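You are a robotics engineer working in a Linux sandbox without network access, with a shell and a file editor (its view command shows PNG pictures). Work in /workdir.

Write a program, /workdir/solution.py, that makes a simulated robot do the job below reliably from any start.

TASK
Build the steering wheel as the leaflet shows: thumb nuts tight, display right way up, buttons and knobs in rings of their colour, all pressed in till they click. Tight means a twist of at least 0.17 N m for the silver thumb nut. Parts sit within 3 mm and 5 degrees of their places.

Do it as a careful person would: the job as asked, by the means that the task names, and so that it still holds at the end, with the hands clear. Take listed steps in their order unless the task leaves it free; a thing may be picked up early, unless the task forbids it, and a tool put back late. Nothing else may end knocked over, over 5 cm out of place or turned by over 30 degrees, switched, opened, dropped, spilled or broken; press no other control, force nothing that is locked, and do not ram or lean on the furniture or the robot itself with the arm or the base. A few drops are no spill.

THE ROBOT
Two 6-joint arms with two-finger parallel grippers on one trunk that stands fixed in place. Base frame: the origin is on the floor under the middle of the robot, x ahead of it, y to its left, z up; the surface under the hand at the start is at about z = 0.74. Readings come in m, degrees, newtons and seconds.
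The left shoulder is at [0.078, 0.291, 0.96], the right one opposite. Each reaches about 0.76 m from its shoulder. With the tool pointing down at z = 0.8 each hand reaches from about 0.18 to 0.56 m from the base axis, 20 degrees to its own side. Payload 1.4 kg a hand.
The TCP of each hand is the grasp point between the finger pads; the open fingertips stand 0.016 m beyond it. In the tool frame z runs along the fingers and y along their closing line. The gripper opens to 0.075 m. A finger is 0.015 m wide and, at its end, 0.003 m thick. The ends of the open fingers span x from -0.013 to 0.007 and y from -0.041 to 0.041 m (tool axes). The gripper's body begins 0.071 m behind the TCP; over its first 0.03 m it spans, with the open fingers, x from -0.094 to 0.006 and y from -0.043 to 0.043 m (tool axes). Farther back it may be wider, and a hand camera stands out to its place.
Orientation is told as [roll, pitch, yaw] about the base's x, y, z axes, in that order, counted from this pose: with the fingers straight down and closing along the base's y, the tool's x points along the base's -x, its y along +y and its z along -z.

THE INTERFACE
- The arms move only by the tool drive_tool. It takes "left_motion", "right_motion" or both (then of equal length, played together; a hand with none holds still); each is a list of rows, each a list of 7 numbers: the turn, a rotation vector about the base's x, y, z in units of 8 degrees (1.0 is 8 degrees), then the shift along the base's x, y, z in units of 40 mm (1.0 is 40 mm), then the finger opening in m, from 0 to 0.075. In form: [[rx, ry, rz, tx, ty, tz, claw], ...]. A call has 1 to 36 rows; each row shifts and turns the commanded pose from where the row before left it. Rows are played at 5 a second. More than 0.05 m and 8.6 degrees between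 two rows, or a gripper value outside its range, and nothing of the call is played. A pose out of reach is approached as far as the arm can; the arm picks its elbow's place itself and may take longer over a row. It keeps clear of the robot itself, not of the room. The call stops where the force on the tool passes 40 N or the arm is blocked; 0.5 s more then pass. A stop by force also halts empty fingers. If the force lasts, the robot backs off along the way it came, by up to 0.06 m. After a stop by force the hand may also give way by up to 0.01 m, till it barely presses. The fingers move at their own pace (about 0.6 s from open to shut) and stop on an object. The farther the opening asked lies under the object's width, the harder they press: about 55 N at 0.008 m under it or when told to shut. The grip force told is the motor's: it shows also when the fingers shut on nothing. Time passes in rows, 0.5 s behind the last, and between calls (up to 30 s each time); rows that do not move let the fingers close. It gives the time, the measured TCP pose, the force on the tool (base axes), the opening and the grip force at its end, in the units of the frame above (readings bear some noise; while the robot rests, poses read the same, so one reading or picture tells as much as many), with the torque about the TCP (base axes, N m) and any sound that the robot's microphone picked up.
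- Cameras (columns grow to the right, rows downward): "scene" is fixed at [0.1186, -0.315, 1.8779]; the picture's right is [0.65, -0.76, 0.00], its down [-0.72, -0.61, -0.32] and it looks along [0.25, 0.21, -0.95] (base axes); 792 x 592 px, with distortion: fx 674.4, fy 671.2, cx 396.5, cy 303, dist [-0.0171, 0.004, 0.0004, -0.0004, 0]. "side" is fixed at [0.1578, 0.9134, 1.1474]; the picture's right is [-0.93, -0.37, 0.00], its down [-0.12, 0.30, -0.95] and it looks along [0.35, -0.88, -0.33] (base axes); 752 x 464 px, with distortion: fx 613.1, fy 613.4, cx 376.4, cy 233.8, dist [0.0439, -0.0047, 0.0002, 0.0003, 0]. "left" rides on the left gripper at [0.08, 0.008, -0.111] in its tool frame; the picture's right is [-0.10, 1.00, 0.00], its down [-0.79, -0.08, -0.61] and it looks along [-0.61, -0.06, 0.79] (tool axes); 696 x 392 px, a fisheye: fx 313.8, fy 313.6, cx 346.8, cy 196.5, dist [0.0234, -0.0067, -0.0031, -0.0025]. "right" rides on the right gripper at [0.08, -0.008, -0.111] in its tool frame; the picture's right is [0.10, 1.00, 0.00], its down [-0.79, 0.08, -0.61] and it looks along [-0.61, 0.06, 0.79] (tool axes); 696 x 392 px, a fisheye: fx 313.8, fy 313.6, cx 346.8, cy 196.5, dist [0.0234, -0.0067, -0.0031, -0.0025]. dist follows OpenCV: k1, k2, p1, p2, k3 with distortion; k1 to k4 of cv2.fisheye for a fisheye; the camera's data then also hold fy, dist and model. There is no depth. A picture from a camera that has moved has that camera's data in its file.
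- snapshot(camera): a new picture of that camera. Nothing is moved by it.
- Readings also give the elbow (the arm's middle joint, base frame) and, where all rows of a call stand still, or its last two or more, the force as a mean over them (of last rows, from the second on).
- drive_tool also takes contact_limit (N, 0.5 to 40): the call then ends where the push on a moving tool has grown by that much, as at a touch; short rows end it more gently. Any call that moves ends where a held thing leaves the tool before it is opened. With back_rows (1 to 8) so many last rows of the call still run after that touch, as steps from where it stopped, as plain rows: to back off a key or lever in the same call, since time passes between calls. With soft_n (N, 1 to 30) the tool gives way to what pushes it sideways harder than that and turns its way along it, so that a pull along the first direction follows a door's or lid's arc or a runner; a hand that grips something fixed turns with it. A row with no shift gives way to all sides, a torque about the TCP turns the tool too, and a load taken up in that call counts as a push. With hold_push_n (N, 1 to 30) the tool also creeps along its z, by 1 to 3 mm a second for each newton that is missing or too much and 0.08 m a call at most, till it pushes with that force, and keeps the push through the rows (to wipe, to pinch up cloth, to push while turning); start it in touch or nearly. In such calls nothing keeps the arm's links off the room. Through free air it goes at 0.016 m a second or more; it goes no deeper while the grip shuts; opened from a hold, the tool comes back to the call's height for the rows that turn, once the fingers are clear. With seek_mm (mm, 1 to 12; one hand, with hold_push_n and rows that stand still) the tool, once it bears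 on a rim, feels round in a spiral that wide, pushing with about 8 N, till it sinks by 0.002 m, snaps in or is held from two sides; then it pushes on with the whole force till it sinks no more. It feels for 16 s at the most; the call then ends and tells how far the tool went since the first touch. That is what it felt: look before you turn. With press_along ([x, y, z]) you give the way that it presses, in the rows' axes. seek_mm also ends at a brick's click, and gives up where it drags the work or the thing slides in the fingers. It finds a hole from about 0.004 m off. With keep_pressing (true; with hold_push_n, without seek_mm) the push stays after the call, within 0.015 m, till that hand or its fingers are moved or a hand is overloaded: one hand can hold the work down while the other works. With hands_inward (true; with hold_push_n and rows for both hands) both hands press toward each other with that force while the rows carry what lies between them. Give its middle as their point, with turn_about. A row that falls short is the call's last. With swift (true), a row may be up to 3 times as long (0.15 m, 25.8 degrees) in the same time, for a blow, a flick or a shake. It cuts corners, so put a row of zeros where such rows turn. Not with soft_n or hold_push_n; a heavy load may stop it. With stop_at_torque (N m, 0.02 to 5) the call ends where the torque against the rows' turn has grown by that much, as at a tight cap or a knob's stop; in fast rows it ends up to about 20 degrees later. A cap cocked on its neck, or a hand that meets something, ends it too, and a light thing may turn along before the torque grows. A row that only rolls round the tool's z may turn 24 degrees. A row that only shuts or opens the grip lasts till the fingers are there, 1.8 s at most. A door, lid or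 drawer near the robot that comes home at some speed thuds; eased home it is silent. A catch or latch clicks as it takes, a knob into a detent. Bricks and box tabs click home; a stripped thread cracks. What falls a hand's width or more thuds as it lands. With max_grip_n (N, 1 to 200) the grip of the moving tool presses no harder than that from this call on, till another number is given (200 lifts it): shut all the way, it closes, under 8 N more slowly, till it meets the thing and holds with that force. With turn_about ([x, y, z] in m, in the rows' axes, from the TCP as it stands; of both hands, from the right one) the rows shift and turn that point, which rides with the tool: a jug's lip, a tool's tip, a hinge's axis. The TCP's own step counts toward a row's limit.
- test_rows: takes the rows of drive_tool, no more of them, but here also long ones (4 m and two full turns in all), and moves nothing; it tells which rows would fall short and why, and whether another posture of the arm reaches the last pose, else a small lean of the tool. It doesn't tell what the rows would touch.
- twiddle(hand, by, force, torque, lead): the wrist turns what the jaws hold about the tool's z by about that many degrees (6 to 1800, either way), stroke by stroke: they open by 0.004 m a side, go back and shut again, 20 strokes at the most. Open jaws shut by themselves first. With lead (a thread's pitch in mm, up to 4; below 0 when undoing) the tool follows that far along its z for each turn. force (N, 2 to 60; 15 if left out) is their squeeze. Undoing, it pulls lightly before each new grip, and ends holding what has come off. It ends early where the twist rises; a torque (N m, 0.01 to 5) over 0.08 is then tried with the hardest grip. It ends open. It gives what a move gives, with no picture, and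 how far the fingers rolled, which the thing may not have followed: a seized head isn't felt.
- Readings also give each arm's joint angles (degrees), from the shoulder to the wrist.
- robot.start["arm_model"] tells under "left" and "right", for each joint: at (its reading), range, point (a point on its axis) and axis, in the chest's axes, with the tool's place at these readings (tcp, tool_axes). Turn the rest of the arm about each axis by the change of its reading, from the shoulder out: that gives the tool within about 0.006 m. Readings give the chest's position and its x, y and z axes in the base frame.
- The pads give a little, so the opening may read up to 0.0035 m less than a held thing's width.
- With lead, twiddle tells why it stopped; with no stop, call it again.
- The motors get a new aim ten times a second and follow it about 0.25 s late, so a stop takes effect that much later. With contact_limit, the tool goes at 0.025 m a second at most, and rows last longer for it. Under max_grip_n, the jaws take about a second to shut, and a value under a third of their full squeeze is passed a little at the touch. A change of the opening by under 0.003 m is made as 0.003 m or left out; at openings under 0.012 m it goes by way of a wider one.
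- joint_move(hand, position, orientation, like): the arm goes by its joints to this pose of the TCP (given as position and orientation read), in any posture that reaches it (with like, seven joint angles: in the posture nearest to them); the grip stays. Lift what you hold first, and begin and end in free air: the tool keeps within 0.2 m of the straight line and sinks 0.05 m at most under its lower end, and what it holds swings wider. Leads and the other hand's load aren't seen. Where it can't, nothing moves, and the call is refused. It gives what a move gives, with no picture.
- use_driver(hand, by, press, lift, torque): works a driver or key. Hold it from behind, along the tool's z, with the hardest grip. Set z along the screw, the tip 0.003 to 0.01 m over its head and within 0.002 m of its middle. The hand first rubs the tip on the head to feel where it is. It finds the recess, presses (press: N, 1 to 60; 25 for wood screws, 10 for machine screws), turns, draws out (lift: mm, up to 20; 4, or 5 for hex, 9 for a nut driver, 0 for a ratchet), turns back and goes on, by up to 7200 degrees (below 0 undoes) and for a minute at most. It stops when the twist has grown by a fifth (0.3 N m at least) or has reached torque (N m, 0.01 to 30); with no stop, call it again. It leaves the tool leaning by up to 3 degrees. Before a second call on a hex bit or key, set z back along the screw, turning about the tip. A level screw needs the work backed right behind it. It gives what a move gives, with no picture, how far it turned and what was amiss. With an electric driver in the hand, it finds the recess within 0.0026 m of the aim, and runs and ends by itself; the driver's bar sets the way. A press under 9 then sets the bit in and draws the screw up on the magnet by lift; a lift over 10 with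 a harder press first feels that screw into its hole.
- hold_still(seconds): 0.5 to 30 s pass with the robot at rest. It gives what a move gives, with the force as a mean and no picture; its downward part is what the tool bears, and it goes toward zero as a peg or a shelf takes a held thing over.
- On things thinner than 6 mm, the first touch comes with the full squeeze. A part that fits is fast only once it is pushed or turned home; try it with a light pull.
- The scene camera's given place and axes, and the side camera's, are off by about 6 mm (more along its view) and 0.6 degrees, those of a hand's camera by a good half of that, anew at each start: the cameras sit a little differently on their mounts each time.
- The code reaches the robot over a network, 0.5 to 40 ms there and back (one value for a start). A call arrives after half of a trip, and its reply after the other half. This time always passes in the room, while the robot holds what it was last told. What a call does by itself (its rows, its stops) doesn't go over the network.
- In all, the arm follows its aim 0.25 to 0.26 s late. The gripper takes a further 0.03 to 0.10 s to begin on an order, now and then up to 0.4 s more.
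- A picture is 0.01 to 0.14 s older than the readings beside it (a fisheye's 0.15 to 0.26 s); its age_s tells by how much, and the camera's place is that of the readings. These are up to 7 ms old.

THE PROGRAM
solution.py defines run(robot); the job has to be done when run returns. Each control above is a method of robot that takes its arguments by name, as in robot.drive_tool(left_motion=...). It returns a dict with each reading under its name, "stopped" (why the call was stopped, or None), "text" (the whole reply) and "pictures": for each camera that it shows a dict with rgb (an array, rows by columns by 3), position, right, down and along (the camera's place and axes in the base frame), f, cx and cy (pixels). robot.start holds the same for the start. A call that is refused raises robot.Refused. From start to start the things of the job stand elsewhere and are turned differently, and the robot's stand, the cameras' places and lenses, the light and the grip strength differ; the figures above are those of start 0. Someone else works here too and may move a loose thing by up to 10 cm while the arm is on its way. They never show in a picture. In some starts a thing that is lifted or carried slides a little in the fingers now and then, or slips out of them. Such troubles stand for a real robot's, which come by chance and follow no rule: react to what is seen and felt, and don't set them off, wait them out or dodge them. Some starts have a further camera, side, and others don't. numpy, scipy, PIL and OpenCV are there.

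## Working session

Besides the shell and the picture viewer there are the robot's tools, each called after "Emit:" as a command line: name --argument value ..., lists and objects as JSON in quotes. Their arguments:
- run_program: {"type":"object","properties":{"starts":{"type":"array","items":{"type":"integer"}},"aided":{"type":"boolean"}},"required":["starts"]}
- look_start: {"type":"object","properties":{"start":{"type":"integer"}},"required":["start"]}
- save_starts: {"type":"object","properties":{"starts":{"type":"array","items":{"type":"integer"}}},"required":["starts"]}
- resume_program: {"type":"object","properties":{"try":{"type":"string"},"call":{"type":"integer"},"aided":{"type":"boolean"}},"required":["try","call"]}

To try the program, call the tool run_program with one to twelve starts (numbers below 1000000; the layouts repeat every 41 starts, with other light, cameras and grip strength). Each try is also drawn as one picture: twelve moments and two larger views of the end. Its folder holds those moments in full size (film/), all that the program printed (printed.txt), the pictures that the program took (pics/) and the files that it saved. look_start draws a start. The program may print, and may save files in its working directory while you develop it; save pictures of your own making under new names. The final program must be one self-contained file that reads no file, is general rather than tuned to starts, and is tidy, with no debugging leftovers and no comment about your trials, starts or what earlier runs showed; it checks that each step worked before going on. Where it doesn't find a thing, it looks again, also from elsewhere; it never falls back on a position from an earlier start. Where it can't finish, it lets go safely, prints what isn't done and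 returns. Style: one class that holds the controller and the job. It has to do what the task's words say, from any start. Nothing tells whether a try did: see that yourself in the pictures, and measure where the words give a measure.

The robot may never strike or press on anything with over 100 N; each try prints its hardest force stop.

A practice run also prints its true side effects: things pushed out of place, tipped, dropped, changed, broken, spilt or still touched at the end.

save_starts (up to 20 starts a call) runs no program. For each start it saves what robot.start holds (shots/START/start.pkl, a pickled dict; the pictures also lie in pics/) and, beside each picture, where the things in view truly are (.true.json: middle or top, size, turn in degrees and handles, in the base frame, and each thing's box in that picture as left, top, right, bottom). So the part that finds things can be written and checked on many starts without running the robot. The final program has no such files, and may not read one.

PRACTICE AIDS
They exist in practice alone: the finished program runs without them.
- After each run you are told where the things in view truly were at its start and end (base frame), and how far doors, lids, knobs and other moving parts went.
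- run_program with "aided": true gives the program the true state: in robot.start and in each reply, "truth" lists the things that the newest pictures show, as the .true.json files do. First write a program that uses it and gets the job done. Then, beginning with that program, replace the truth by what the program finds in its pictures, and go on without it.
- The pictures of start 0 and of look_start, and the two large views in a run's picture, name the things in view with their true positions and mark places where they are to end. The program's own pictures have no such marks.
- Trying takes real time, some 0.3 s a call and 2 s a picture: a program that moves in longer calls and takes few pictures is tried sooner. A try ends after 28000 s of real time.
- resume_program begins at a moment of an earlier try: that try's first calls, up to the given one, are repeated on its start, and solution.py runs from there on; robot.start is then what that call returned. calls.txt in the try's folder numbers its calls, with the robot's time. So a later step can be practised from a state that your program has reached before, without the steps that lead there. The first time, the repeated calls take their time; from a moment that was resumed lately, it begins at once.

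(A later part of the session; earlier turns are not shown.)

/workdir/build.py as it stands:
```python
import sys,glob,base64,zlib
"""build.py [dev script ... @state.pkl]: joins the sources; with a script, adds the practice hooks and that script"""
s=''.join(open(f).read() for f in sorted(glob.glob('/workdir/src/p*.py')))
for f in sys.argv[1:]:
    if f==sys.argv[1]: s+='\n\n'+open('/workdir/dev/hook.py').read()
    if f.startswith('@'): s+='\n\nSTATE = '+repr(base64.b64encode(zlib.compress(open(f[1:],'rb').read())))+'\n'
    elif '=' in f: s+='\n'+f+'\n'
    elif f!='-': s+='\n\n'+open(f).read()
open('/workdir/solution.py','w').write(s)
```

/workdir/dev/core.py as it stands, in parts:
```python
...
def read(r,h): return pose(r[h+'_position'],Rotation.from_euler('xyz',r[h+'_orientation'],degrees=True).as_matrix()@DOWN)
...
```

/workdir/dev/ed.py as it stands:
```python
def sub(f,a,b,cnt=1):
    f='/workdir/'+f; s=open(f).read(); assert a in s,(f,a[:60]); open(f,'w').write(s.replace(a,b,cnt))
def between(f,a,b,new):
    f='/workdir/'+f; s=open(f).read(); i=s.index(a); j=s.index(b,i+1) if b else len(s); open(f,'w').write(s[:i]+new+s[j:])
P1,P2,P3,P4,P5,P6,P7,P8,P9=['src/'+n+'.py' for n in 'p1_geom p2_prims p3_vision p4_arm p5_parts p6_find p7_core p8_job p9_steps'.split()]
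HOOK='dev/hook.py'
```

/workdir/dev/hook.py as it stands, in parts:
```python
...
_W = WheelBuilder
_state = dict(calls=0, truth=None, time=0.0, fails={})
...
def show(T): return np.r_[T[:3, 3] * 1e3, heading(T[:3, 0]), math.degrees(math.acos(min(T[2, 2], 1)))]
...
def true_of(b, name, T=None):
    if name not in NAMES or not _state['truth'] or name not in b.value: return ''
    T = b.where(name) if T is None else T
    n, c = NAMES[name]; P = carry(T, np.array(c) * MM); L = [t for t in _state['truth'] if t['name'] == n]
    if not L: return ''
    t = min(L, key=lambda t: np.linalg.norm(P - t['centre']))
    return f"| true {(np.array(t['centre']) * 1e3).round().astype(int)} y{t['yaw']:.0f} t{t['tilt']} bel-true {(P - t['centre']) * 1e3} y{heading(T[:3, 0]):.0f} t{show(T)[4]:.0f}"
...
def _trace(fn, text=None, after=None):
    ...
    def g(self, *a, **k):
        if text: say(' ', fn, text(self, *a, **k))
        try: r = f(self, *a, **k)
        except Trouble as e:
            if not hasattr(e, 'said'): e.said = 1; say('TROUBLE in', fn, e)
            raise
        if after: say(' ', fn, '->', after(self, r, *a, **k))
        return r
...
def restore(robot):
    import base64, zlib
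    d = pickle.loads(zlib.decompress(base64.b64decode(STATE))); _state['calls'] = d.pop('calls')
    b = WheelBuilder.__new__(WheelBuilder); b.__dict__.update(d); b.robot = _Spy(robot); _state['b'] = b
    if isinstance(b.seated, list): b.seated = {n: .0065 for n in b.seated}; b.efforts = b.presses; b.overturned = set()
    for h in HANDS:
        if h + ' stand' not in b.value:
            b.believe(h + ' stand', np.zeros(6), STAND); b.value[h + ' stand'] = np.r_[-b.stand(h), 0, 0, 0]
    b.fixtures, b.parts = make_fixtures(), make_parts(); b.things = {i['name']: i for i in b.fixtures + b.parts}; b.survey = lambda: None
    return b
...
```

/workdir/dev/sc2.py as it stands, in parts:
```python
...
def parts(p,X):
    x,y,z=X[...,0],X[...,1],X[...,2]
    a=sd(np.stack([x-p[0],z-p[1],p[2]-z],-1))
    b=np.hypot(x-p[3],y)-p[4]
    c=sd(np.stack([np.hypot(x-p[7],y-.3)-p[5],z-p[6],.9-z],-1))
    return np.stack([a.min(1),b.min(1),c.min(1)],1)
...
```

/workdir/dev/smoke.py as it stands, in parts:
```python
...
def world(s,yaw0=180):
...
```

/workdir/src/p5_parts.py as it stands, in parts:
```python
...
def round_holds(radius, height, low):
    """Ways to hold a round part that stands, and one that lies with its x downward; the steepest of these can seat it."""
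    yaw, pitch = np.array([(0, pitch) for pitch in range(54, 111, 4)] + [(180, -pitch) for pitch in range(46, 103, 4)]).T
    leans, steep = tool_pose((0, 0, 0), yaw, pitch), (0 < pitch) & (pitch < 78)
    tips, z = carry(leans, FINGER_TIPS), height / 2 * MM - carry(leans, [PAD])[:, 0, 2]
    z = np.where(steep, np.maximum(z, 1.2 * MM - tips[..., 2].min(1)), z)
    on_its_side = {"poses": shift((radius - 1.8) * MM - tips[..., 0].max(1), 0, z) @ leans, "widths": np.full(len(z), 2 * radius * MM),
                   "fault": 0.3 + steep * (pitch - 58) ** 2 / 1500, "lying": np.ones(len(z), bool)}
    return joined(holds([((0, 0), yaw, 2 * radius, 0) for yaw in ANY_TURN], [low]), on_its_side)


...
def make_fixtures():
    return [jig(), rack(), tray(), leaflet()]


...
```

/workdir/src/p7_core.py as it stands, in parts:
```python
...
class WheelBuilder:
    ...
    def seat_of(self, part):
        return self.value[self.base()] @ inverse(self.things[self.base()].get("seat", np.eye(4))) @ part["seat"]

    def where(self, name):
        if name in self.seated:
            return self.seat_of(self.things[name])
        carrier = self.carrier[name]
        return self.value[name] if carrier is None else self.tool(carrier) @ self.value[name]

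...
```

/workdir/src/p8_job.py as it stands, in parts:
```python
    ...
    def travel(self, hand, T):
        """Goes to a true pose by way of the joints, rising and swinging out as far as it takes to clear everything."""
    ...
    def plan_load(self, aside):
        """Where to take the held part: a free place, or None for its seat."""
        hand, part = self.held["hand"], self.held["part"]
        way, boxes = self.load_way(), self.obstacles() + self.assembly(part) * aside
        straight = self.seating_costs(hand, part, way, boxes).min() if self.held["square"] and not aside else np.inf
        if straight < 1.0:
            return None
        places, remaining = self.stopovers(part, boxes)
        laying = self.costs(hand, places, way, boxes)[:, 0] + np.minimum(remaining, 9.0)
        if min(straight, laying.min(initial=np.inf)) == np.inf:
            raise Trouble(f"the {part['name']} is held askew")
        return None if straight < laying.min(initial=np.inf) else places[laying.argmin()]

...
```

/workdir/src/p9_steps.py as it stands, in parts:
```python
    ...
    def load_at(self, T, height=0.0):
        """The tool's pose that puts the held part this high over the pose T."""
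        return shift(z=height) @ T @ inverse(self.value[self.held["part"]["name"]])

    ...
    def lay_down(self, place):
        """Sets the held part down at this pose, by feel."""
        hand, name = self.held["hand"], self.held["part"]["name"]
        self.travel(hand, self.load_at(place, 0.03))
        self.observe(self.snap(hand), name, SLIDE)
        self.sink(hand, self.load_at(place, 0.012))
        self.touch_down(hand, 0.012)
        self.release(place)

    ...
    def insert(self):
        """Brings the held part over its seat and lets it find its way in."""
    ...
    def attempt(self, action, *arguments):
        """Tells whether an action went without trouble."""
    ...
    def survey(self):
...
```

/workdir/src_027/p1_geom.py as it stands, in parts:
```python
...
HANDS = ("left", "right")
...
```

```bash
cd /workdir; cat > dev/disp2.py <<'E'
import sys
src=open('/workdir/dev/smoke.py').read().split("if __name__")[0]; exec(src)
for s in map(int,sys.argv[1:]):
    b=world(s); p=b.things['display']; lines=[]; _state['fails']={}
    say=lambda *a:lines.append(' '.join(map(str,a)))
    b.value['wheel plate']=b.seat_of(b.parts[2])
    for q in b.parts[:-3]: b.seated[q['name']]=0; b.known.add(q['name']); b.carrier.setdefault(q['name'],None)
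    b.calibrated=set(HANDS); t=time.time(); b.attempt(b.fit,[p])
    L=[l for l in lines if 'plan' in l or 'TROUBLE' in l or 'BEYOND' in l]; L=[l for l,m in zip(L,L[1:]+['']) if not ('plan ->' in l and 'plan ->' in m)]
    print(s,b.done,'%.0fs'%(time.time()-t)); print('\n'.join(l[:110] for l in L[:8]),flush=True)
E
(python dev/disp2.py 2 35 16 26 > /tmp/a.txt 2>&1 & python dev/disp2.py 30 39 40 38 > /tmp/b.txt 2>&1; wait); cat /tmp/a.txt /tmp/b.txt
```

```text
2 ['display'] 8s
  plan -> right cost 2.88 tool [ 637 -391  770   54   44   -4] rel pitch 44 w51.8 ROUGH -18 -4
  plan_load -> sqTrue w43.0 place [ 400 -234  748 -120    0] tool [ 397 -240  766   60   43    0]
  plan -> left cost 1.56 tool [ 412 -205  768 -112   48   16] rel pitch 50 w47.7 seat
  plan_load -> sqTrue w46.7 seat
35 ['display'] 9s
  plan -> right cost 3.04 tool [ 698 -360  770  -36   44    4] rel pitch 44 w58.1 ROUGH -27 4
  plan_load -> sqTrue w43.0 place [454 180 748  20   0] tool [448 178 766  20  43   0]
  plan -> left cost 1.72 tool [426 165 767  28  48  18] rel pitch 50 w47.8 seat
  plan_load -> sqTrue w46.8 seat
16 ['display'] 8s
  plan -> right cost 2.47 tool [ 609 -307  772   96    0   -8] rel pitch 8 w45.7 ROUGH 4 -8
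  plan_load -> sqTrue w43.0 place [ 418 -180  748 -120    0] tool [ 418 -180  768   60    0    0]
  plan -> left cost 1.57 tool [ 430 -151  768 -112   48   16] rel pitch 50 w47.7 seat
  plan_load -> sqTrue w46.7 seat
26 ['display'] 2s
  plan -> right cost 3.60 tool [ 693 -311  772  -54   49    8] rel pitch 49 w56.8 ROUGH -28 8
  plan_load -> sqTrue w43.0 place [ 436 -180  748  -40    0] tool [ 431 -176  768  -40   47    0]
  plan -> left cost 1.05 tool [ 429 -179  769  -32   48   12] rel pitch 49 w46.9 seat
  plan_load -> sqTrue w45.9 seat
30 ['display'] 8s
  plan -> right cost 2.59 tool [ 654 -515  762  -48   44    0] rel pitch 44 w45.9 ROUGH -8 0
  plan_load -> sqTrue w43.0 place [ 436 -576  748 -120    0] tool [ 451 -550  762 -120   44    0]
  plan -> right cost 1.40 tool [ 430 -578  768   52   40  -16] rel pitch 43 w47.7 seat
  plan_load -> sqTrue w46.7 seat
39 ['display'] 8s
  plan -> right cost 3.48 tool [ 693 -357  772  -42   44    8] rel pitch 45 w58.3 ROUGH -31 8
  plan_load -> sqTrue w43.0 place [ 454 -576  748 -120    0] tool [ 457 -571  769 -120   42    0]
  plan -> right cost 1.44 tool [ 448 -578  767   52   40  -18] rel pitch 43 w47.8 seat
  plan_load -> sqTrue w46.8 seat
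40 ['display'] 5s
  plan -> right cost 4.18 tool [ 698 -420  774  -60   49   12] rel pitch 50 w54.2 ROUGH -28 12
  plan_load -> sqTrue w43.0 place [ 472 -432  748 -100    0] tool [ 473 -426  770 -100   46    0]
  plan -> right cost 1.66 tool [ 467 -435  767   72   36  -20] rel pitch 41 w47.8 seat
  plan_load -> sqTrue w46.8 seat
38 ['display'] 10s
  plan -> right cost 4.09 tool [ 680 -488  772  -66   49    8] rel pitch 49 w55.7 ROUGH -27 8
  plan_load -> sqTrue w43.0 place [526 180 748  40   0] tool [510 166 768  40  47   0]
  plan -> left cost 1.90 tool [525 179 767  40   8   0] rel pitch 8 w44.0 relay
  plan_load -> sqTrue w43.0 place [400 162 748 -60   0] tool [399 163 767 -60   8   0]
  plan -> right cost 1.11 tool [400 154 769 112  48 -12] rel pitch 49 w46.9 seat
  plan_load -> sqTrue w45.9 seat
```

```bash
cd /workdir; python - <<'E'
import sys; sys.path.insert(0,'dev')
from ed import *
sub(P8,'''        if min(straight, laying.min(initial=np.inf)) == np.inf:''','''        for tried in self.tried_places[part["name"]]:
            laying += 0.5 * (np.linalg.norm((places - tried) * (1, 1, 1, 10), axis=(1, 2)) < 0.7)
        if min(straight, laying.min(initial=np.inf)) == np.inf:''')
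sub(P9,'''        self.travel(hand, self.load_at(place, 0.03))
''','''        self.tried_places[name].append(place)
        self.travel(hand, self.load_at(place, 0.03))
''')
E
for s in 7 43 3; do grep "====\|TROUBLE" runs/027_start$s/log.txt | grep -B1 "TROUBLE" | grep -v "^--" | tr '\n' ';' | sed 's/==== //g; s/TROUBLE in /!/g' | cut -c1-900; echo; done
```

```text
[184] thumb nut 1  t331;[268] !tighten the thumb nut 1 is not tight;[528] yellow button  t1174;[537] !approach the yellow button does not show under the fingers;[769] yellow button  t1632;[838] !advance the yellow button did not click;

[237] thumb nut 1  t420;[340] !tighten the thumb nut 1 is not tight;[341] thumb nut 2  t747;[445] !tighten the thumb nut 2 is not tight;[541] thumb nut 1  t1373;[557] !tighten the thumb nut 1 is not tight;[582] thumb nut 1  t1450;[598] !tighten the thumb nut 1 is not tight;[688] yellow button  t1642;[741] !advance the yellow button did not click;[742] orange button  t1723;[751] !approach the orange button does not show under the fingers;[881] green button  t1988;[891] !pick the fingers met something beside the green button;

[25] white button aside t64;[49] !inspect the white button is not where it was;[515] blue button  t1049;[525] !pick the fingers met something beside the blue button;[560] orange button  t1142;[572] !inspect the orange button is not where it was;[573] red button  t1168;[584] !inspect the red button is not where it was;[657] blue button  t1313;[667] !pick the fingers met something beside the blue button;[668] orange button  t1342;[682] !approach the orange button does not show under the fingers;[683] red button  t1375;[697] !approach the red button does not show under the fingers;[698] blue button  t1407;[708] !pick the fingers met something beside the blue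 button;[709] orange button  t1435;[719] !approach the orange button does not show under the fingers;[720] red button  t1461;[736] !pick the fingers did not shut on the red button;[773] gold knob  t1549;[828] !insert the gold knob does n
```

```bash
cd /workdir; dev/K 027 7 769 870 175 | grep -v "see . [rt]\|see . yellow button ok" | sed 's/| true.*bel-true/bt/' | head -60
```

```text
[769] ==== yellow button t1632
[769] plan -> left cost 0.35 tool [355 100 760 -40 -15 0] rel pitch 58 w18.0 seat
[771] spot l yellow button 0.71 p0.81 e0.75 r1 [352 108 749 -47 73] bt [-0.5 0.4 -0.3] y-47 t73
[773] spot l yellow button 0.72 p0.78 e0.83 r0 [353 107 749 138 90] bt [0.3 0.1 -0.] y138 t90
[773] plan -> left cost 0.90 tool [363 99 756 -38 -20 0] rel pitch 70 w18.0 seat
[782] plan_load -> sqTrue w16.7 seat
[784] look_at_work -> (([-5.2, 3.9, 101.5]), 'tilt 3.5')
[786] look_at_work -> (([2.5, 3.5, 68.7]), 'tilt 0.7')
[788] see l wheel plate NO 0.00  bt [1.3 -0.3 -0.1] y-90 t0
[788] look_at_work -> (([2.4, 2.5, 23.5]), 'tilt 0.5')
[790] d l n8 [608 -18 825 -76 71 1] e67 P3 F [-2.1 1.1 2.8] w16.7 g53 
[791] d l n6 [608 -19 824 -76 71 1] e67 P3 F [-1.6 1.5 3.7] w16.7 g52 
[792] see l yellow button NO -0.00/0.00  bt [0.2 -5.2 -0.4] y-76 t2
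[792] see l wheel plate NO 0.00  bt [1.3 -0.3 -0.1] y-90 t0
[792] look_at_work -> (([1.1, -1.2, 12.3]), 'tilt 1.5')
[792] height_over_seat -> 12.3
[793] d l n2 [612 -18 821 -80 75 0] e62 {'hold_push_n': 8, 'seek_mm': 5} F [-2. 2.1 8.7] w16.7 g52 {'went since the first tou': [0.0036, 0.0007, -0.0004]}
[794] see l yellow button NO -0.00/0.30  bt [1.1 -5.3 -2.4] y-80 t5
[794] see l wheel plate NO 0.00  bt [1.3 -0.3 -0.1] y-90 t0
[794] look_at_work -> (([5.1, -1.2, 10.3]), 'tilt 5.0')
[794] height_over_seat -> 10.2
[795] d l n6 [614 -16 824 -78 74 0] e62 P2 F [-2.5 1.9 7.7] w16.7 g52 
[797] look_at_work -> (([10.4, 8.5, 62.2]), 'tilt 0.9')
[799] look_at_work -> (([1.5, 9.8, 55.6]), 'tilt 1.7')
[801] see l wheel plate NO 0.00  bt [1.3 -0.3 -0.1] y-90 t0
[801] look_at_work -> (([3.4, 5. , 24.2]), 'tilt 1.3')
[804] d l n8 [607 -18 822 -75 72 0] e68 P3 F [-2.7 1.3 2.8] w16.5 g52 
[805] d l n6 [607 -18 823 -75 72 0] e68 P3 F [-2.4 1.9 3.8] w16.5 g52 
[806] see l yellow button NO -0.00/0.00  bt [0.5 -3.6 -1.9] y-75 t1
[806] see l wheel plate NO 0.00  bt [1.3 -0.3 -0.1] y-90 t0
[806] look_at_work -> (([0.5, -0.5, 10.8]), 'tilt 1.2')
[806] height_over_seat -> 10.7
[807] d l n2 [606 -18 812 -77 75 3] e71 {'hold_push_n': 8, 'seek_mm': 7} F [-1.4 2.2 7.2] w16.5 g52 row 2: it sank and bears again, or is held from two sides {'went since the 
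[808] see l wheel plate NO 0.00  bt [1.3 -0.3 -0.1] y-90 t0
[808] look_at_work -> (([-0.1, -1.9, 1.8]), 'tilt 6.2')
[808] height_over_seat -> 1.5
[808] press 
[815] d l n6 [605 -20 812 -77 76 4] e71 P2 F [-2.9 1.6 4.4] w16.5 g52 
[815] release 
[818] see l wheel plate NO 0.00  bt [1.3 -0.3 -0.1] y-90 t0
[818] seen_at_seat -> (([-0.4, -0.2, 1.7, 0. , -0.2, -0.]), 'bt [1. -1.1 -1.7] y-90 t0')
[818] press_home 
[827] d r n7 [608 -31 831 30 37 0] e54 P3 F [-0.3 -0.5 4.] w0.0 g40 
[828] d r n6 [609 -31 833 30 37 0] e54 P3 F [-2.5 -1. 3.5] w0.0 g40 
[828] press 
[834] d r n3 [614 -27 825 30 39 0] e56 F [1.4 0.3 3.5] w0.2 g1 row 3: the force on the tool passed its limit at 44 N (the readings are from after the stop) 
[838] seen_at_seat -> (([0.1, -0.2, 0.9, 0. , 0. , 0.]), 'bt [2.1 -0.1 -1.7] y-90 t0')
[838] TROUBLE in advance the yellow button did not click
[838] recover 
[839] ==== yellow button t1761
[839] press_home 
[847] d r n7 [607 -32 830 30 36 0] e55 P3 F [-0. 0. 2.6] w0.0 g0 
[848] d r n6 [607 -32 832 30 37 0] e55 P3 F [-3.3 -1.3 4.4] w0.0 g0 
[848] press 
[851] d r n3 [604 -33 823 30 36 0] e56 F [-6.2 -2.1 23.7] w0.0 g0 HEARD snap 
[855] seen_at_seat -> (([-0. , -0. , 0. , -0.4, 0.2, -0.]), 'bt [1.1 -0.1 -0.7] y-90 t0')
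[855] ==== purple knob t1780
[855] plan -> right cost 0.02 tool [506 -442 771 -22 16 0] rel pitch 16 w22.0 seat
[857] spot r purple knob 0.99 p0.99 e1.02 r-1 [508 -443 752 -101 0] bt [2.2 -1. 0.] y-101 t0
[859] see r purple knob ok 1.00  bt [1.8 -1.4 0.2] y-102 t0
```

```bash
cd /workdir; python - <<'E'
import sys; sys.path.insert(0,'dev')
from ed import *
sub(P5,'steep * (pitch - 58) ** 2 / 1500','steep * (pitch - 58) ** 2 / 400')
sub(HOOK,"""    b.fixtures, b.parts = make_fixtures()""","""    if isinstance(b.false_places, dict): b.tried_places = {n: [] for n in b.false_places}; b.false_places = []
    b.fixtures, b.parts = make_fixtures()""")
E
cat dev/ck.py | head -12; cat > dev/probe/survey.py <<'E'
def _build(self):
    self.survey()
    for n in self.things:
        if n in self.known: say('BELIEF', n, show(self.where(n)).round().astype(int), true_of(self, n))
        else: say('MISSING', n)
    self.done = [p['name'] for p in self.parts]
_W.build = _build
E
(python dev/smoke.py 39 > /tmp/a.txt 2>&1 & python dev/smoke.py 8 > /tmp/b.txt 2>&1; wait); cat /tmp/a.txt /tmp/b.txt; grep -h "TROUBLE\|BEYOND" /tmp/smoke/log39.txt /tmp/smoke/log8.txt | head; grep -A14 "==== wheel plate" /tmp/smoke/log39.txt | cut -c1-100 | tail -8;  python build.py dev/probe/survey.py
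```

```text
from core import *
def ck(run,s,n):
    d=pickle.load(open(glob.glob(f'/workdir/runs/*{run}_start{s}')[0]+f'/c{n:04d}.pkl','rb')); b=WheelBuilder.__new__(WheelBuilder); b.__dict__.update(d)
    if isinstance(b.seated,list): b.seated={n:.0065 for n in b.seated}; b.efforts=b.presses; b.overturned=set()
    for h in HANDS:
        if h+' stand' not in b.value: b.slot=dict(b.slot); b.believe(h+' stand',np.zeros(6),STAND); b.value[h+' stand']=np.r_[-b.stand(h),0,0,0]
    b.fixtures,b.parts=make_fixtures(),make_parts(); b.things={i['name']:i for i in b.fixtures+b.parts}; return b
def showtool(T): return np.r_[T[:3, 3] * 1e3, wrap(heading(T[:3, 1]) - 90), math.degrees(math.atan2(-T[2, 0], -T[2, 2])), math.degrees(math.asin(T[2, 1]))].round().astype(int)
The steering wheel is built.
39 robot time 1512 calls 592 cpu 46
The steering wheel is built.
8 robot time 1244 calls 561 cpu 105
[74]     d l n7 t165 [635 271 796  -6  28   0] e0 {'contact_limit': 15} F [0 0 0] tz 0.0 w42.5 g24  
[75]     d l n5 t166 [635 271 785  -6  28   0] e0 {'contact_limit': 15} F [0 0 0] tz 0.0 w42.5 g24  
[76]     d l n6 t168 [635 271 774  -6  28   0] e0 {'contact_limit': 15} F [0 0 0] tz 0.0 w42.5 g24  
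[77]     d l n1 t169 [635 271 774  -6  28   0] e0  F [0 0 0] tz 0.0 w28.5 g24   
[78]     d l n4 t170 [635 271 783  -6  28   0] e0  F [0 0 0] tz 0.0 w28.5 g24   
[79]     d l n8 t172 [635 306 783  -6  28   0] e0  F [0 0 0] tz 0.0 w28.5 g24   
[80]     d l n6 t174 [635 306 818  -6  28   0] e0  F [0 0 0] tz 0.0 w28.5 g24   
[80]   plan_load -> sqTrue w28.5 seat
```

Emit:
run_program --starts '[3,14,15,18,19,21,22,23,25,28,29,31]' --aided true

```text
start 3: the program ran to its end; ended at 140 s after 60 calls; force stops 0; side effects: none; picture: runs/028_start3/film.png
truly, at the start (base frame, m): shift paddle bar middle [0.292, 0.155, 0.764], turned -99.0 degrees; wheel spacer middle [0.587, -0.221, 0.747], turned -112.0 degrees; steering wheel plate middle [0.523, 0.098, 0.764], turned -104.0 degrees; clamp plate middle [0.297, -0.367, 0.744], turned -179.0 degrees; silver thumb nut middle [0.376, -0.041, 0.746], turned -34.0 degrees; silver thumb nut middle [0.383, -0.125, 0.746], turned -38.0 degrees; silver thumb nut middle [0.379, -0.22, 0.746], turned 73.0 degrees; red push button middle [0.329, -0.213, 0.749], turned -47.0 degrees; yellow push button middle [0.381, 0.086, 0.749], turned -117.0 degrees; white push button middle [0.353, -0.267, 0.749], turned -71.0 degrees; green push button middle [0.213, -0.211, 0.749], turned 53.0 degrees; orange push button middle [0.245, -0.283, 0.749], turned 1.0 degrees; blue push button middle [0.252, -0.147, 0.749], turned -67.0 degrees; purple rotary knob middle [0.416, -0.458, 0.755], turned -86.0 degrees; gold rotary knob middle [0.439, -0.616, 0.751], turned 74.0 degrees; dash display middle [0.63, -0.486, 0.752], turned 104.0 degrees
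truly, at the end (base frame, m): shift paddle bar middle [0.292, 0.155, 0.764], turned -99.0 degrees; wheel spacer middle [0.587, -0.221, 0.747], turned -112.0 degrees; steering wheel plate middle [0.523, 0.098, 0.764], turned -104.0 degrees; clamp plate middle [0.297, -0.367, 0.744], turned -179.0 degrees; silver thumb nut middle [0.376, -0.041, 0.746], turned -34.0 degrees; silver thumb nut middle [0.383, -0.125, 0.746], turned -38.0 degrees; silver thumb nut middle [0.379, -0.22, 0.746], turned 73.0 degrees; red push button middle [0.329, -0.213, 0.749], turned -47.0 degrees; yellow push button middle [0.381, 0.086, 0.749], turned -117.0 degrees; white push button middle [0.353, -0.267, 0.749], turned -71.0 degrees; green push button middle [0.213, -0.211, 0.749], turned 53.0 degrees; orange push button middle [0.245, -0.283, 0.749], turned 1.0 degrees; blue push button middle [0.252, -0.147, 0.749], turned -67.0 degrees; purple rotary knob middle [0.416, -0.458, 0.755], turned -86.0 degrees; gold rotary knob middle [0.439, -0.616, 0.751], turned 74.0 degrees; dash display middle [0.63, -0.486, 0.752], turned 104.0 degrees
The steering wheel is built.

start 14: the program ran to its end; ended at 122 s after 49 calls; force stops 0; side effects: none; picture: runs/028_start14/film.png
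truly, at the start (base frame, m): shift paddle bar middle [0.383, 0.258, 0.764], turned -120.0 degrees; wheel spacer middle [0.361, -0.236, 0.747], turned 73.0 degrees; steering wheel plate middle [0.629, 0.225, 0.764], turned -123.0 degrees; clamp plate middle [0.385, -0.517, 0.744], turned -92.0 degrees; silver thumb nut middle [0.383, 0.02, 0.746], turned 53.0 degrees; silver thumb nut middle [0.378, -0.099, 0.746], turned -101.0 degrees; silver thumb nut middle [0.38, -0.155, 0.746], turned -96.0 degrees; red push button middle [0.288, -0.119, 0.758], turned -90.0 degrees; yellow push button middle [0.232, 0.118, 0.749], turned 160.0 degrees; white push button middle [0.32, -0.046, 0.749], turned -86.0 degrees; green push button middle [0.285, 0.093, 0.749], turned 115.0 degrees; orange push button middle [0.238, -0.272, 0.749], turned 69.0 degrees; blue push button middle [0.231, -0.134, 0.749], turned 19.0 degrees; purple rotary knob middle [0.46, -0.427, 0.755], turned -89.0 degrees; gold rotary knob middle [0.544, -0.6, 0.751], turned 170.0 degrees; dash display middle [0.683, -0.491, 0.752], turned 32.0 degrees
truly, at the end (base frame, m): shift paddle bar middle [0.383, 0.258, 0.764], turned -120.0 degrees; wheel spacer middle [0.361, -0.236, 0.747], turned 73.0 degrees; steering wheel plate middle [0.629, 0.225, 0.764], turned -123.0 degrees; clamp plate middle [0.385, -0.517, 0.744], turned -92.0 degrees; silver thumb nut middle [0.383, 0.02, 0.746], turned 53.0 degrees; silver thumb nut middle [0.378, -0.099, 0.746], turned -101.0 degrees; silver thumb nut middle [0.38, -0.155, 0.746], turned -96.0 degrees; red push button middle [0.288, -0.119, 0.758], turned -90.0 degrees; yellow push button middle [0.232, 0.118, 0.749], turned 160.0 degrees; white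 push button middle [0.32, -0.046, 0.749], turned -86.0 degrees; green push button middle [0.285, 0.093, 0.749], turned 115.0 degrees; orange push button middle [0.238, -0.272, 0.749], turned 69.0 degrees; blue push button middle [0.231, -0.134, 0.749], turned 19.0 degrees; purple rotary knob middle [0.46, -0.427, 0.755], turned -89.0 degrees; gold rotary knob middle [0.544, -0.6, 0.751], turned 170.0 degrees; dash display middle [0.683, -0.491, 0.752], turned 32.0 degrees
The steering wheel is built.

start 15: the program ran to its end; ended at 120 s after 60 calls; force stops 0; side effects: none; picture: runs/028_start15/film.png
truly, at the start (base frame, m): shift paddle bar middle [0.378, 0.246, 0.764], turned -96.0 degrees; wheel spacer middle [0.432, -0.536, 0.747], turned 160.0 degrees; steering wheel plate middle [0.548, 0.301, 0.764], turned -81.0 degrees; clamp plate middle [0.34, -0.355, 0.744], turned 80.0 degrees; silver thumb nut middle [0.434, 0.061, 0.746], turned -168.0 degrees; silver thumb nut middle [0.42, -0.014, 0.746], turned -71.0 degrees; silver thumb nut middle [0.42, -0.09, 0.746], turned 44.0 degrees; red push button middle [0.353, -0.089, 0.758], turned -92.0 degrees; yellow push button middle [0.413, 0.114, 0.749], turned 27.0 degrees; white push button middle [0.286, -0.095, 0.749], turned 39.0 degrees; green push button middle [0.333, 0.105, 0.749], turned 172.0 degrees; orange push button middle [0.406, -0.264, 0.749], turned -119.0 degrees; blue push button middle [0.288, 0.005, 0.749], turned 119.0 degrees; purple rotary knob middle [0.548, -0.358, 0.755], turned -90.0 degrees; gold rotary knob middle [0.51, -0.544, 0.751], turned 24.0 degrees; dash display middle [0.615, -0.388, 0.756], turned -90.0 degrees
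truly, at the end (base frame, m): shift paddle bar middle [0.378, 0.246, 0.764], turned -96.0 degrees; wheel spacer middle [0.432, -0.536, 0.747], turned 160.0 degrees; steering wheel plate middle [0.548, 0.301, 0.764], turned -81.0 degrees; clamp plate middle [0.34, -0.355, 0.744], turned 80.0 degrees; silver thumb nut middle [0.434, 0.061, 0.746], turned -168.0 degrees; silver thumb nut middle [0.42, -0.014, 0.746], turned -71.0 degrees; silver thumb nut middle [0.42, -0.09, 0.746], turned 44.0 degrees; red push button middle [0.353, -0.089, 0.758], turned -92.0 degrees; yellow push button middle [0.413, 0.114, 0.749], turned 27.0 degrees; white push button middle [0.286, -0.095, 0.749], turned 39.0 degrees; green push button middle [0.333, 0.105, 0.749], turned 172.0 degrees; orange push button middle [0.406, -0.264, 0.749], turned -119.0 degrees; blue push button middle [0.288, 0.005, 0.749], turned 119.0 degrees; purple rotary knob middle [0.548, -0.358, 0.755], turned -90.0 degrees; gold rotary knob middle [0.51, -0.544, 0.751], turned 24.0 degrees; dash display middle [0.615, -0.388, 0.756], turned -90.0 degrees
The steering wheel is built.

start 18: the program ran to its end; ended at 61 s after 26 calls; force stops 0; side effects: none; picture: runs/028_start18/film.png
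truly, at the start (base frame, m): shift paddle bar middle [0.377, 0.164, 0.764], turned -87.0 degrees; wheel spacer middle [0.363, -0.414, 0.747], turned 138.0 degrees; steering wheel plate middle [0.535, 0.166, 0.764], turned -90.0 degrees; clamp plate middle [0.658, -0.292, 0.744], turned -89.0 degrees; silver thumb nut middle [0.406, -0.085, 0.746], turned 138.0 degrees; silver thumb nut middle [0.407, -0.285, 0.746], turned 15.0 degrees; silver thumb nut middle [0.407, -0.21, 0.746], turned 64.0 degrees; red push button middle [0.338, -0.169, 0.758], turned -90.0 degrees; yellow push button middle [0.308, 0.081, 0.749], turned -71.0 degrees; white push button middle [0.338, -0.217, 0.758], turned -90.0 degrees; green push button middle [0.283, -0.043, 0.749], turned -154.0 degrees; orange push button middle [0.317, -0.313, 0.749], turned -138.0 degrees; blue push button middle [0.292, -0.217, 0.749], turned 139.0 degrees; purple rotary knob middle [0.45, -0.451, 0.751], turned -4.0 degrees; gold rotary knob middle [0.347, -0.54, 0.751], turned -29.0 degrees; dash display middle [0.577, -0.506, 0.756], turned -90.0 degrees
truly, at the end (base frame, m): shift paddle bar middle [0.377, 0.164, 0.764], turned -87.0 degrees; wheel spacer middle [0.363, -0.414, 0.747], turned 138.0 degrees; steering wheel plate middle [0.535, 0.166, 0.764], turned -90.0 degrees; clamp plate middle [0.658, -0.292, 0.744], turned -89.0 degrees; silver thumb nut middle [0.406, -0.085, 0.746], turned 138.0 degrees; silver thumb nut middle [0.407, -0.285, 0.746], turned 15.0 degrees; silver thumb nut middle [0.407, -0.21, 0.746], turned 64.0 degrees; red push button middle [0.338, -0.169, 0.758], turned -90.0 degrees; yellow push button middle [0.308, 0.081, 0.749], turned -71.0 degrees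; white push button middle [0.338, -0.217, 0.758], turned -90.0 degrees; green push button middle [0.283, -0.043, 0.749], turned -154.0 degrees; orange push button middle [0.317, -0.313, 0.749], turned -138.0 degrees; blue push button middle [0.292, -0.217, 0.749], turned 139.0 degrees; purple rotary knob middle [0.45, -0.451, 0.751], turned -4.0 degrees; gold rotary knob middle [0.347, -0.54, 0.751], turned -29.0 degrees; dash display middle [0.577, -0.506, 0.756], turned -90.0 degrees
The steering wheel is built.

start 19: the program ran to its end; ended at 50 s after 18 calls; force stops 0; side effects: none; picture: runs/028_start19/film.png
truly, at the start (base frame, m): shift paddle bar middle [0.37, 0.251, 0.764], turned -98.0 degrees; wheel spacer middle [0.622, -0.158, 0.747], turned 113.0 degrees; steering wheel plate middle [0.566, 0.268, 0.764], turned -111.0 degrees; clamp plate middle [0.331, -0.312, 0.744], turned 116.0 degrees; silver thumb nut middle [0.402, 0.077, 0.746], turned -65.0 degrees; silver thumb nut middle [0.424, -0.167, 0.746], turned -96.0 degrees; silver thumb nut middle [0.408, -0.107, 0.746], turned 21.0 degrees; red push button middle [0.338, -0.069, 0.758], turned -90.0 degrees; yellow push button middle [0.269, 0.061, 0.749], turned 160.0 degrees; white push button middle [0.338, -0.217, 0.749], turned -73.0 degrees; green push button middle [0.281, 0.007, 0.749], turned -142.0 degrees; orange push button middle [0.412, -0.344, 0.749], turned 149.0 degrees; blue push button middle [0.387, 0.008, 0.749], turned -14.0 degrees; purple rotary knob middle [0.551, -0.386, 0.755], turned -80.0 degrees; gold rotary knob middle [0.488, -0.569, 0.751], turned -130.0 degrees; dash display middle [0.623, -0.403, 0.756], turned -80.0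 degrees
truly, at the end (base frame, m): shift paddle bar middle [0.37, 0.251, 0.764], turned -98.0 degrees; wheel spacer middle [0.622, -0.158, 0.747], turned 113.0 degrees; steering wheel plate middle [0.566, 0.268, 0.764], turned -111.0 degrees; clamp plate middle [0.331, -0.312, 0.744], turned 116.0 degrees; silver thumb nut middle [0.402, 0.077, 0.746], turned -65.0 degrees; silver thumb nut middle [0.424, -0.167, 0.746], turned -96.0 degrees; silver thumb nut middle [0.408, -0.107, 0.746], turned 21.0 degrees; red push button middle [0.338, -0.069, 0.758], turned -90.0 degrees; yellow push button middle [0.269, 0.061, 0.749], turned 160.0 degrees; white push button middle [0.338, -0.217, 0.749], turned -73.0 degrees; green push button middle [0.281, 0.007, 0.749], turned -142.0 degrees; orange push button middle [0.412, -0.344, 0.749], turned 149.0 degrees; blue push button middle [0.387, 0.008, 0.749], turned -14.0 degrees; purple rotary knob middle [0.551, -0.386, 0.755], turned -80.0 degrees; gold rotary knob middle [0.488, -0.569, 0.751], turned -130.0 degrees; dash display middle [0.623, -0.403, 0.756], turned -80.0 degrees
The steering wheel is built.

start 21: the program ran to its end; ended at 58 s after 25 calls; force stops 0; side effects: none; picture: runs/028_start21/film.png
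truly, at the start (base frame, m): shift paddle bar middle [0.304, 0.243, 0.764], turned -88.0 degrees; wheel spacer middle [0.319, -0.193, 0.747], turned -160.0 degrees; steering wheel plate middle [0.46, 0.207, 0.764], turned -99.0 degrees; clamp plate middle [0.305, -0.356, 0.744], turned 167.0 degrees; silver thumb nut middle [0.32, 0.085, 0.746], turned -4.0 degrees; silver thumb nut middle [0.324, -0.057, 0.746], turned -83.0 degrees; silver thumb nut middle [0.3, -0.105, 0.746], turned -106.0 degrees; red push button middle [0.186, -0.101, 0.749], turned -46.0 degrees; yellow push button middle [0.19, 0.055, 0.749], turned 32.0 degrees; white push button middle [0.252, -0.27, 0.749], turned -97.0 degrees; green push button middle [0.188, 0.001, 0.749], turned 8.0 degrees; orange push button middle [0.201, -0.291, 0.749], turned -86.0 degrees; blue push button middle [0.31, 0.043, 0.749], turned 24.0 degrees; purple rotary knob middle [0.41, -0.344, 0.755], turned -92.0 degrees; gold rotary knob middle [0.434, -0.484, 0.751], turned 167.0 degrees; dash display middle [0.476, -0.376, 0.756], turned -92.0 degrees
truly, at the end (base frame, m): shift paddle bar middle [0.304, 0.243, 0.764], turned -88.0 degrees; wheel spacer middle [0.319, -0.193, 0.747], turned -160.0 degrees; steering wheel plate middle [0.46, 0.207, 0.764], turned -99.0 degrees; clamp plate middle [0.305, -0.356, 0.744], turned 167.0 degrees; silver thumb nut middle [0.32, 0.085, 0.746], turned -4.0 degrees; silver thumb nut middle [0.324, -0.057, 0.746], turned -83.0 degrees; silver thumb nut middle [0.3, -0.105, 0.746], turned -106.0 degrees; red push button middle [0.186, -0.101, 0.749], turned -46.0 degrees; yellow push button middle [0.19, 0.055, 0.749], turned 32.0 degrees; white push button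 middle [0.252, -0.27, 0.749], turned -97.0 degrees; green push button middle [0.188, 0.001, 0.749], turned 8.0 degrees; orange push button middle [0.201, -0.291, 0.749], turned -86.0 degrees; blue push button middle [0.31, 0.043, 0.749], turned 24.0 degrees; purple rotary knob middle [0.41, -0.344, 0.755], turned -92.0 degrees; gold rotary knob middle [0.434, -0.484, 0.751], turned 167.0 degrees; dash display middle [0.476, -0.376, 0.756], turned -92.0 degrees
The steering wheel is built.

start 22: the program ran to its end; ended at 7 s after 3 calls; force stops 0; side effects: none; picture: runs/028_start22/film.png
truly, at the start (base frame, m): shift paddle bar middle [0.273, 0.285, 0.764], turned -79.0 degrees; wheel spacer middle [0.283, -0.355, 0.747], turned 54.0 degrees; steering wheel plate middle [0.507, 0.36, 0.764], turned -101.0 degrees; clamp plate middle [0.276, -0.251, 0.744], turned -24.0 degrees; silver thumb nut middle [0.393, 0.157, 0.746], turned 155.0 degrees; silver thumb nut middle [0.359, 0.084, 0.746], turned 64.0 degrees; silver thumb nut middle [0.343, 0.021, 0.746], turned -167.0 degrees; red push button middle [0.359, -0.153, 0.749], turned 52.0 degrees; yellow push button middle [0.346, 0.148, 0.749], turned 179.0 degrees; white push button middle [0.234, -0.062, 0.749], turned 120.0 degrees; green push button middle [0.224, 0.127, 0.749], turned 143.0 degrees; orange push button middle [0.355, -0.096, 0.749], turned 80.0 degrees; blue push button middle [0.222, 0.031, 0.749], turned 19.0 degrees; purple rotary knob middle [0.509, -0.332, 0.755], turned -110.0 degrees; gold rotary knob middle [0.375, -0.447, 0.751], turned -122.0 degrees; dash display middle [0.562, -0.382, 0.756], turned -110.0 degrees
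truly, at the end (base frame, m): shift paddle bar middle [0.273, 0.285, 0.764], turned -79.0 degrees; wheel spacer middle [0.283, -0.355, 0.747], turned 54.0 degrees; steering wheel plate middle [0.507, 0.36, 0.764], turned -101.0 degrees; clamp plate middle [0.276, -0.251, 0.744], turned -24.0 degrees; silver thumb nut middle [0.393, 0.157, 0.746], turned 155.0 degrees; silver thumb nut middle [0.359, 0.084, 0.746], turned 64.0 degrees; silver thumb nut middle [0.343, 0.021, 0.746], turned -167.0 degrees; red push button middle [0.359, -0.153, 0.749], turned 52.0 degrees; yellow push button middle [0.346, 0.148, 0.749], turned 179.0 degrees; white push button middle [0.234, -0.062, 0.749], turned 120.0 degrees; green push button middle [0.224, 0.127, 0.749], turned 143.0 degrees; orange push button middle [0.355, -0.096, 0.749], turned 80.0 degrees; blue push button middle [0.222, 0.031, 0.749], turned 19.0 degrees; purple rotary knob middle [0.509, -0.332, 0.755], turned -110.0 degrees; gold rotary knob middle [0.375, -0.447, 0.751], turned -122.0 degrees; dash display middle [0.562, -0.382, 0.756], turned -110.0 degrees
The steering wheel is built.

start 23: the program ran to its end; ended at 7 s after 3 calls; force stops 0; side effects: none; picture: runs/028_start23/film.png
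truly, at the start (base frame, m): shift paddle bar middle [0.288, 0.355, 0.764], turned -73.0 degrees; wheel spacer middle [0.3, -0.146, 0.747], turned -29.0 degrees; steering wheel plate middle [0.496, 0.308, 0.764], turned -83.0 degrees; clamp plate middle [0.353, -0.282, 0.744], turned -87.0 degrees; silver thumb nut middle [0.373, 0.186, 0.746], turned 12.0 degrees; silver thumb nut middle [0.387, 0.088, 0.746], turned -106.0 degrees; silver thumb nut middle [0.387, -0.042, 0.746], turned -37.0 degrees; red push button middle [0.339, -0.021, 0.749], turned 10.0 degrees; yellow push button middle [0.231, 0.184, 0.749], turned 157.0 degrees; white push button middle [0.235, -0.053, 0.749], turned 104.0 degrees; green push button middle [0.24, 0.077, 0.749], turned 16.0 degrees; orange push button middle [0.223, -0.109, 0.749], turned 132.0 degrees; blue push button middle [0.339, 0.038, 0.749], turned -151.0 degrees; purple rotary knob middle [0.435, -0.297, 0.755], turned -91.0 degrees; gold rotary knob middle [0.434, -0.357, 0.755], turned -91.0 degrees; dash display middle [0.647, -0.29, 0.752], turned 79.0 degrees
truly, at the end (base frame, m): shift paddle bar middle [0.288, 0.355, 0.764], turned -73.0 degrees; wheel spacer middle [0.3, -0.146, 0.747], turned -29.0 degrees; steering wheel plate middle [0.496, 0.308, 0.764], turned -83.0 degrees; clamp plate middle [0.353, -0.282, 0.744], turned -87.0 degrees; silver thumb nut middle [0.373, 0.186, 0.746], turned 12.0 degrees; silver thumb nut middle [0.387, 0.088, 0.746], turned -106.0 degrees; silver thumb nut middle [0.387, -0.042, 0.746], turned -37.0 degrees; red push button middle [0.339, -0.021, 0.749], turned 10.0 degrees; yellow push button middle [0.231, 0.184, 0.749], turned 157.0 degrees; white push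 button middle [0.235, -0.053, 0.749], turned 104.0 degrees; green push button middle [0.24, 0.077, 0.749], turned 16.0 degrees; orange push button middle [0.223, -0.109, 0.749], turned 132.0 degrees; blue push button middle [0.339, 0.038, 0.749], turned -151.0 degrees; purple rotary knob middle [0.435, -0.297, 0.755], turned -91.0 degrees; gold rotary knob middle [0.434, -0.357, 0.755], turned -91.0 degrees; dash display middle [0.647, -0.29, 0.752], turned 79.0 degrees
The steering wheel is built.

start 25: the program ran to its end; ended at 120 s after 60 calls; force stops 0; side effects: none; picture: runs/028_start25/film.png
truly, at the start (base frame, m): shift paddle bar middle [0.271, 0.363, 0.764], turned -79.0 degrees; wheel spacer middle [0.375, -0.19, 0.747], turned 13.0 degrees; steering wheel plate middle [0.524, 0.298, 0.764], turned -78.0 degrees; clamp plate middle [0.326, -0.347, 0.744], turned -70.0 degrees; silver thumb nut middle [0.367, 0.099, 0.746], turned -100.0 degrees; silver thumb nut middle [0.353, 0.015, 0.746], turned 114.0 degrees; silver thumb nut middle [0.379, -0.08, 0.746], turned -30.0 degrees; red push button middle [0.234, -0.043, 0.749], turned -125.0 degrees; yellow push button middle [0.23, 0.166, 0.749], turned -120.0 degrees; white push button middle [0.288, -0.017, 0.758], turned -90.0 degrees; green push button middle [0.288, 0.127, 0.758], turned -90.0 degrees; orange push button middle [0.234, -0.196, 0.749], turned 118.0 degrees; blue push button middle [0.234, 0.069, 0.749], turned -65.0 degrees; purple rotary knob middle [0.46, -0.285, 0.755], turned -90.0 degrees; gold rotary knob middle [0.46, -0.345, 0.755], turned -90.0 degrees; dash display middle [0.608, -0.235, 0.752], turned -74.0 degrees
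truly, at the end (base frame, m): shift paddle bar middle [0.271, 0.363, 0.764], turned -79.0 degrees; wheel spacer middle [0.375, -0.19, 0.747], turned 13.0 degrees; steering wheel plate middle [0.524, 0.298, 0.764], turned -78.0 degrees; clamp plate middle [0.326, -0.347, 0.744], turned -70.0 degrees; silver thumb nut middle [0.367, 0.099, 0.746], turned -100.0 degrees; silver thumb nut middle [0.353, 0.015, 0.746], turned 114.0 degrees; silver thumb nut middle [0.379, -0.08, 0.746], turned -30.0 degrees; red push button middle [0.234, -0.043, 0.749], turned -125.0 degrees; yellow push button middle [0.23, 0.166, 0.749], turned -120.0 degrees; white push button middle [0.288, -0.017, 0.758], turned -90.0 degrees; green push button middle [0.288, 0.127, 0.758], turned -90.0 degrees; orange push button middle [0.234, -0.196, 0.749], turned 118.0 degrees; blue push button middle [0.234, 0.069, 0.749], turned -65.0 degrees; purple rotary knob middle [0.46, -0.285, 0.755], turned -90.0 degrees; gold rotary knob middle [0.46, -0.345, 0.755], turned -90.0 degrees; dash display middle [0.608, -0.235, 0.752], turned -74.0 degrees
The steering wheel is built.

start 28: the program ran to its end; ended at 8 s after 3 calls; force stops 0; side effects: none; picture: runs/028_start28/film.png
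truly, at the start (base frame, m): shift paddle bar middle [0.313, 0.174, 0.764], turned -79.0 degrees; wheel spacer middle [0.384, -0.364, 0.747], turned -92.0 degrees; steering wheel plate middle [0.549, 0.081, 0.764], turned -81.0 degrees; clamp plate middle [0.348, -0.543, 0.744], turned 83.0 degrees; silver thumb nut middle [0.383, -0.078, 0.746], turned -108.0 degrees; silver thumb nut middle [0.377, -0.129, 0.746], turned -92.0 degrees; silver thumb nut middle [0.388, -0.285, 0.746], turned -81.0 degrees; red push button middle [0.342, -0.175, 0.749], turned -146.0 degrees; yellow push button middle [0.322, 0.037, 0.749], turned -124.0 degrees; white push button middle [0.344, -0.232, 0.749], turned -165.0 degrees; green push button middle [0.362, -0.016, 0.749], turned -73.0 degrees; orange push button middle [0.298, -0.309, 0.749], turned -110.0 degrees; blue push button middle [0.246, -0.218, 0.749], turned 115.0 degrees; purple rotary knob middle [0.46, -0.485, 0.755], turned -90.0 degrees; gold rotary knob middle [0.46, -0.545, 0.755], turned -90.0 degrees; dash display middle [0.527, -0.515, 0.756], turned -90.0 degrees
truly, at the end (base frame, m): shift paddle bar middle [0.313, 0.174, 0.764], turned -79.0 degrees; wheel spacer middle [0.384, -0.364, 0.747], turned -92.0 degrees; steering wheel plate middle [0.549, 0.081, 0.764], turned -81.0 degrees; clamp plate middle [0.348, -0.543, 0.744], turned 83.0 degrees; silver thumb nut middle [0.383, -0.078, 0.746], turned -108.0 degrees; silver thumb nut middle [0.377, -0.129, 0.746], turned -92.0 degrees; silver thumb nut middle [0.388, -0.285, 0.746], turned -81.0 degrees; red push button middle [0.342, -0.175, 0.749], turned -146.0 degrees; yellow push button middle [0.322, 0.037, 0.749], turned -124.0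 degrees; white push button middle [0.344, -0.232, 0.749], turned -165.0 degrees; green push button middle [0.362, -0.016, 0.749], turned -73.0 degrees; orange push button middle [0.298, -0.309, 0.749], turned -110.0 degrees; blue push button middle [0.246, -0.218, 0.749], turned 115.0 degrees; purple rotary knob middle [0.46, -0.485, 0.755], turned -90.0 degrees; gold rotary knob middle [0.46, -0.545, 0.755], turned -90.0 degrees; dash display middle [0.527, -0.515, 0.756], turned -90.0 degrees
The steering wheel is built.

start 29: the program ran to its end; ended at 8 s after 3 calls; force stops 0; side effects: none; picture: runs/028_start29/film.png
truly, at the start (base frame, m): shift paddle bar middle [0.307, 0.244, 0.764], turned -114.0 degrees; wheel spacer middle [0.369, -0.323, 0.747], turned -96.0 degrees; steering wheel plate middle [0.532, 0.121, 0.764], turned -80.0 degrees; clamp plate middle [0.278, -0.38, 0.744], turned 2.0 degrees; silver thumb nut middle [0.364, -0.01, 0.746], turned 57.0 degrees; silver thumb nut middle [0.363, -0.071, 0.746], turned -73.0 degrees; silver thumb nut middle [0.352, -0.125, 0.746], turned -59.0 degrees; red push button middle [0.239, -0.121, 0.749], turned 63.0 degrees; yellow push button middle [0.26, 0.097, 0.749], turned -102.0 degrees; white push button middle [0.351, -0.177, 0.749], turned 30.0 degrees; green push button middle [0.343, 0.073, 0.749], turned 125.0 degrees; orange push button middle [0.366, -0.246, 0.749], turned -28.0 degrees; blue push button middle [0.288, -0.071, 0.758], turned -90.0 degrees; purple rotary knob middle [0.46, -0.435, 0.755], turned -90.0 degrees; gold rotary knob middle [0.593, -0.435, 0.751], turned 136.0 degrees; dash display middle [0.7, -0.416, 0.752], turned -123.0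 degrees
truly, at the end (base frame, m): shift paddle bar middle [0.307, 0.244, 0.764], turned -114.0 degrees; wheel spacer middle [0.369, -0.323, 0.747], turned -96.0 degrees; steering wheel plate middle [0.532, 0.121, 0.764], turned -80.0 degrees; clamp plate middle [0.278, -0.38, 0.744], turned 2.0 degrees; silver thumb nut middle [0.364, -0.01, 0.746], turned 57.0 degrees; silver thumb nut middle [0.363, -0.071, 0.746], turned -73.0 degrees; silver thumb nut middle [0.352, -0.125, 0.746], turned -59.0 degrees; red push button middle [0.239, -0.121, 0.749], turned 63.0 degrees; yellow push button middle [0.26, 0.097, 0.749], turned -102.0 degrees; white push button middle [0.351, -0.177, 0.749], turned 30.0 degrees; green push button middle [0.343, 0.073, 0.749], turned 125.0 degrees; orange push button middle [0.366, -0.246, 0.749], turned -28.0 degrees; blue push button middle [0.288, -0.071, 0.758], turned -90.0 degrees; purple rotary knob middle [0.46, -0.435, 0.755], turned -90.0 degrees; gold rotary knob middle [0.593, -0.435, 0.751], turned 136.0 degrees; dash display middle [0.7, -0.416, 0.752], turned -123.0 degrees
The steering wheel is built.

start 31: the program ran to its end; ended at 123 s after 62 calls; force stops 0; side effects: none; picture: runs/028_start31/film.png
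truly, at the start (base frame, m): shift paddle bar middle [0.379, 0.313, 0.764], turned -79.0 degrees; wheel spacer middle [0.358, -0.183, 0.747], turned -120.0 degrees; steering wheel plate middle [0.547, 0.327, 0.764], turned -84.0 degrees; clamp plate middle [0.335, -0.326, 0.744], turned 30.0 degrees; silver thumb nut middle [0.413, 0.111, 0.746], turned -156.0 degrees; silver thumb nut middle [0.42, -0.05, 0.746], turned -77.0 degrees; silver thumb nut middle [0.425, 0.005, 0.746], turned -103.0 degrees; red push button middle [0.293, 0.038, 0.749], turned 144.0 degrees; yellow push button middle [0.277, 0.242, 0.749], turned 141.0 degrees; white push button middle [0.338, -0.017, 0.758], turned -90.0 degrees; green push button middle [0.286, 0.171, 0.749], turned -77.0 degrees; orange push button middle [0.293, -0.073, 0.749], turned -123.0 degrees; blue push button middle [0.263, 0.102, 0.749], turned -129.0 degrees; purple rotary knob middle [0.571, -0.336, 0.755], turned -72.0 degrees; gold rotary knob middle [0.471, -0.337, 0.751], turned -98.0 degrees; dash display middle [0.644, -0.343, 0.756], turned -72.0 degrees
truly, at the end (base frame, m): shift paddle bar middle [0.379, 0.313, 0.764], turned -79.0 degrees; wheel spacer middle [0.358, -0.183, 0.747], turned -120.0 degrees; steering wheel plate middle [0.547, 0.327, 0.764], turned -84.0 degrees; clamp plate middle [0.335, -0.326, 0.744], turned 30.0 degrees; silver thumb nut middle [0.413, 0.111, 0.746], turned -156.0 degrees; silver thumb nut middle [0.42, -0.05, 0.746], turned -77.0 degrees; silver thumb nut middle [0.425, 0.005, 0.746], turned -103.0 degrees; red push button middle [0.293, 0.038, 0.749], turned 144.0 degrees; yellow push button middle [0.277, 0.242, 0.749], turned 141.0 degrees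; white push button middle [0.338, -0.017, 0.758], turned -90.0 degrees; green push button middle [0.286, 0.171, 0.749], turned -77.0 degrees; orange push button middle [0.293, -0.073, 0.749], turned -123.0 degrees; blue push button middle [0.263, 0.102, 0.749], turned -129.0 degrees; purple rotary knob middle [0.571, -0.336, 0.755], turned -72.0 degrees; gold rotary knob middle [0.471, -0.337, 0.751], turned -98.0 degrees; dash display middle [0.644, -0.343, 0.756], turned -72.0 degrees
The steering wheel is built.
```

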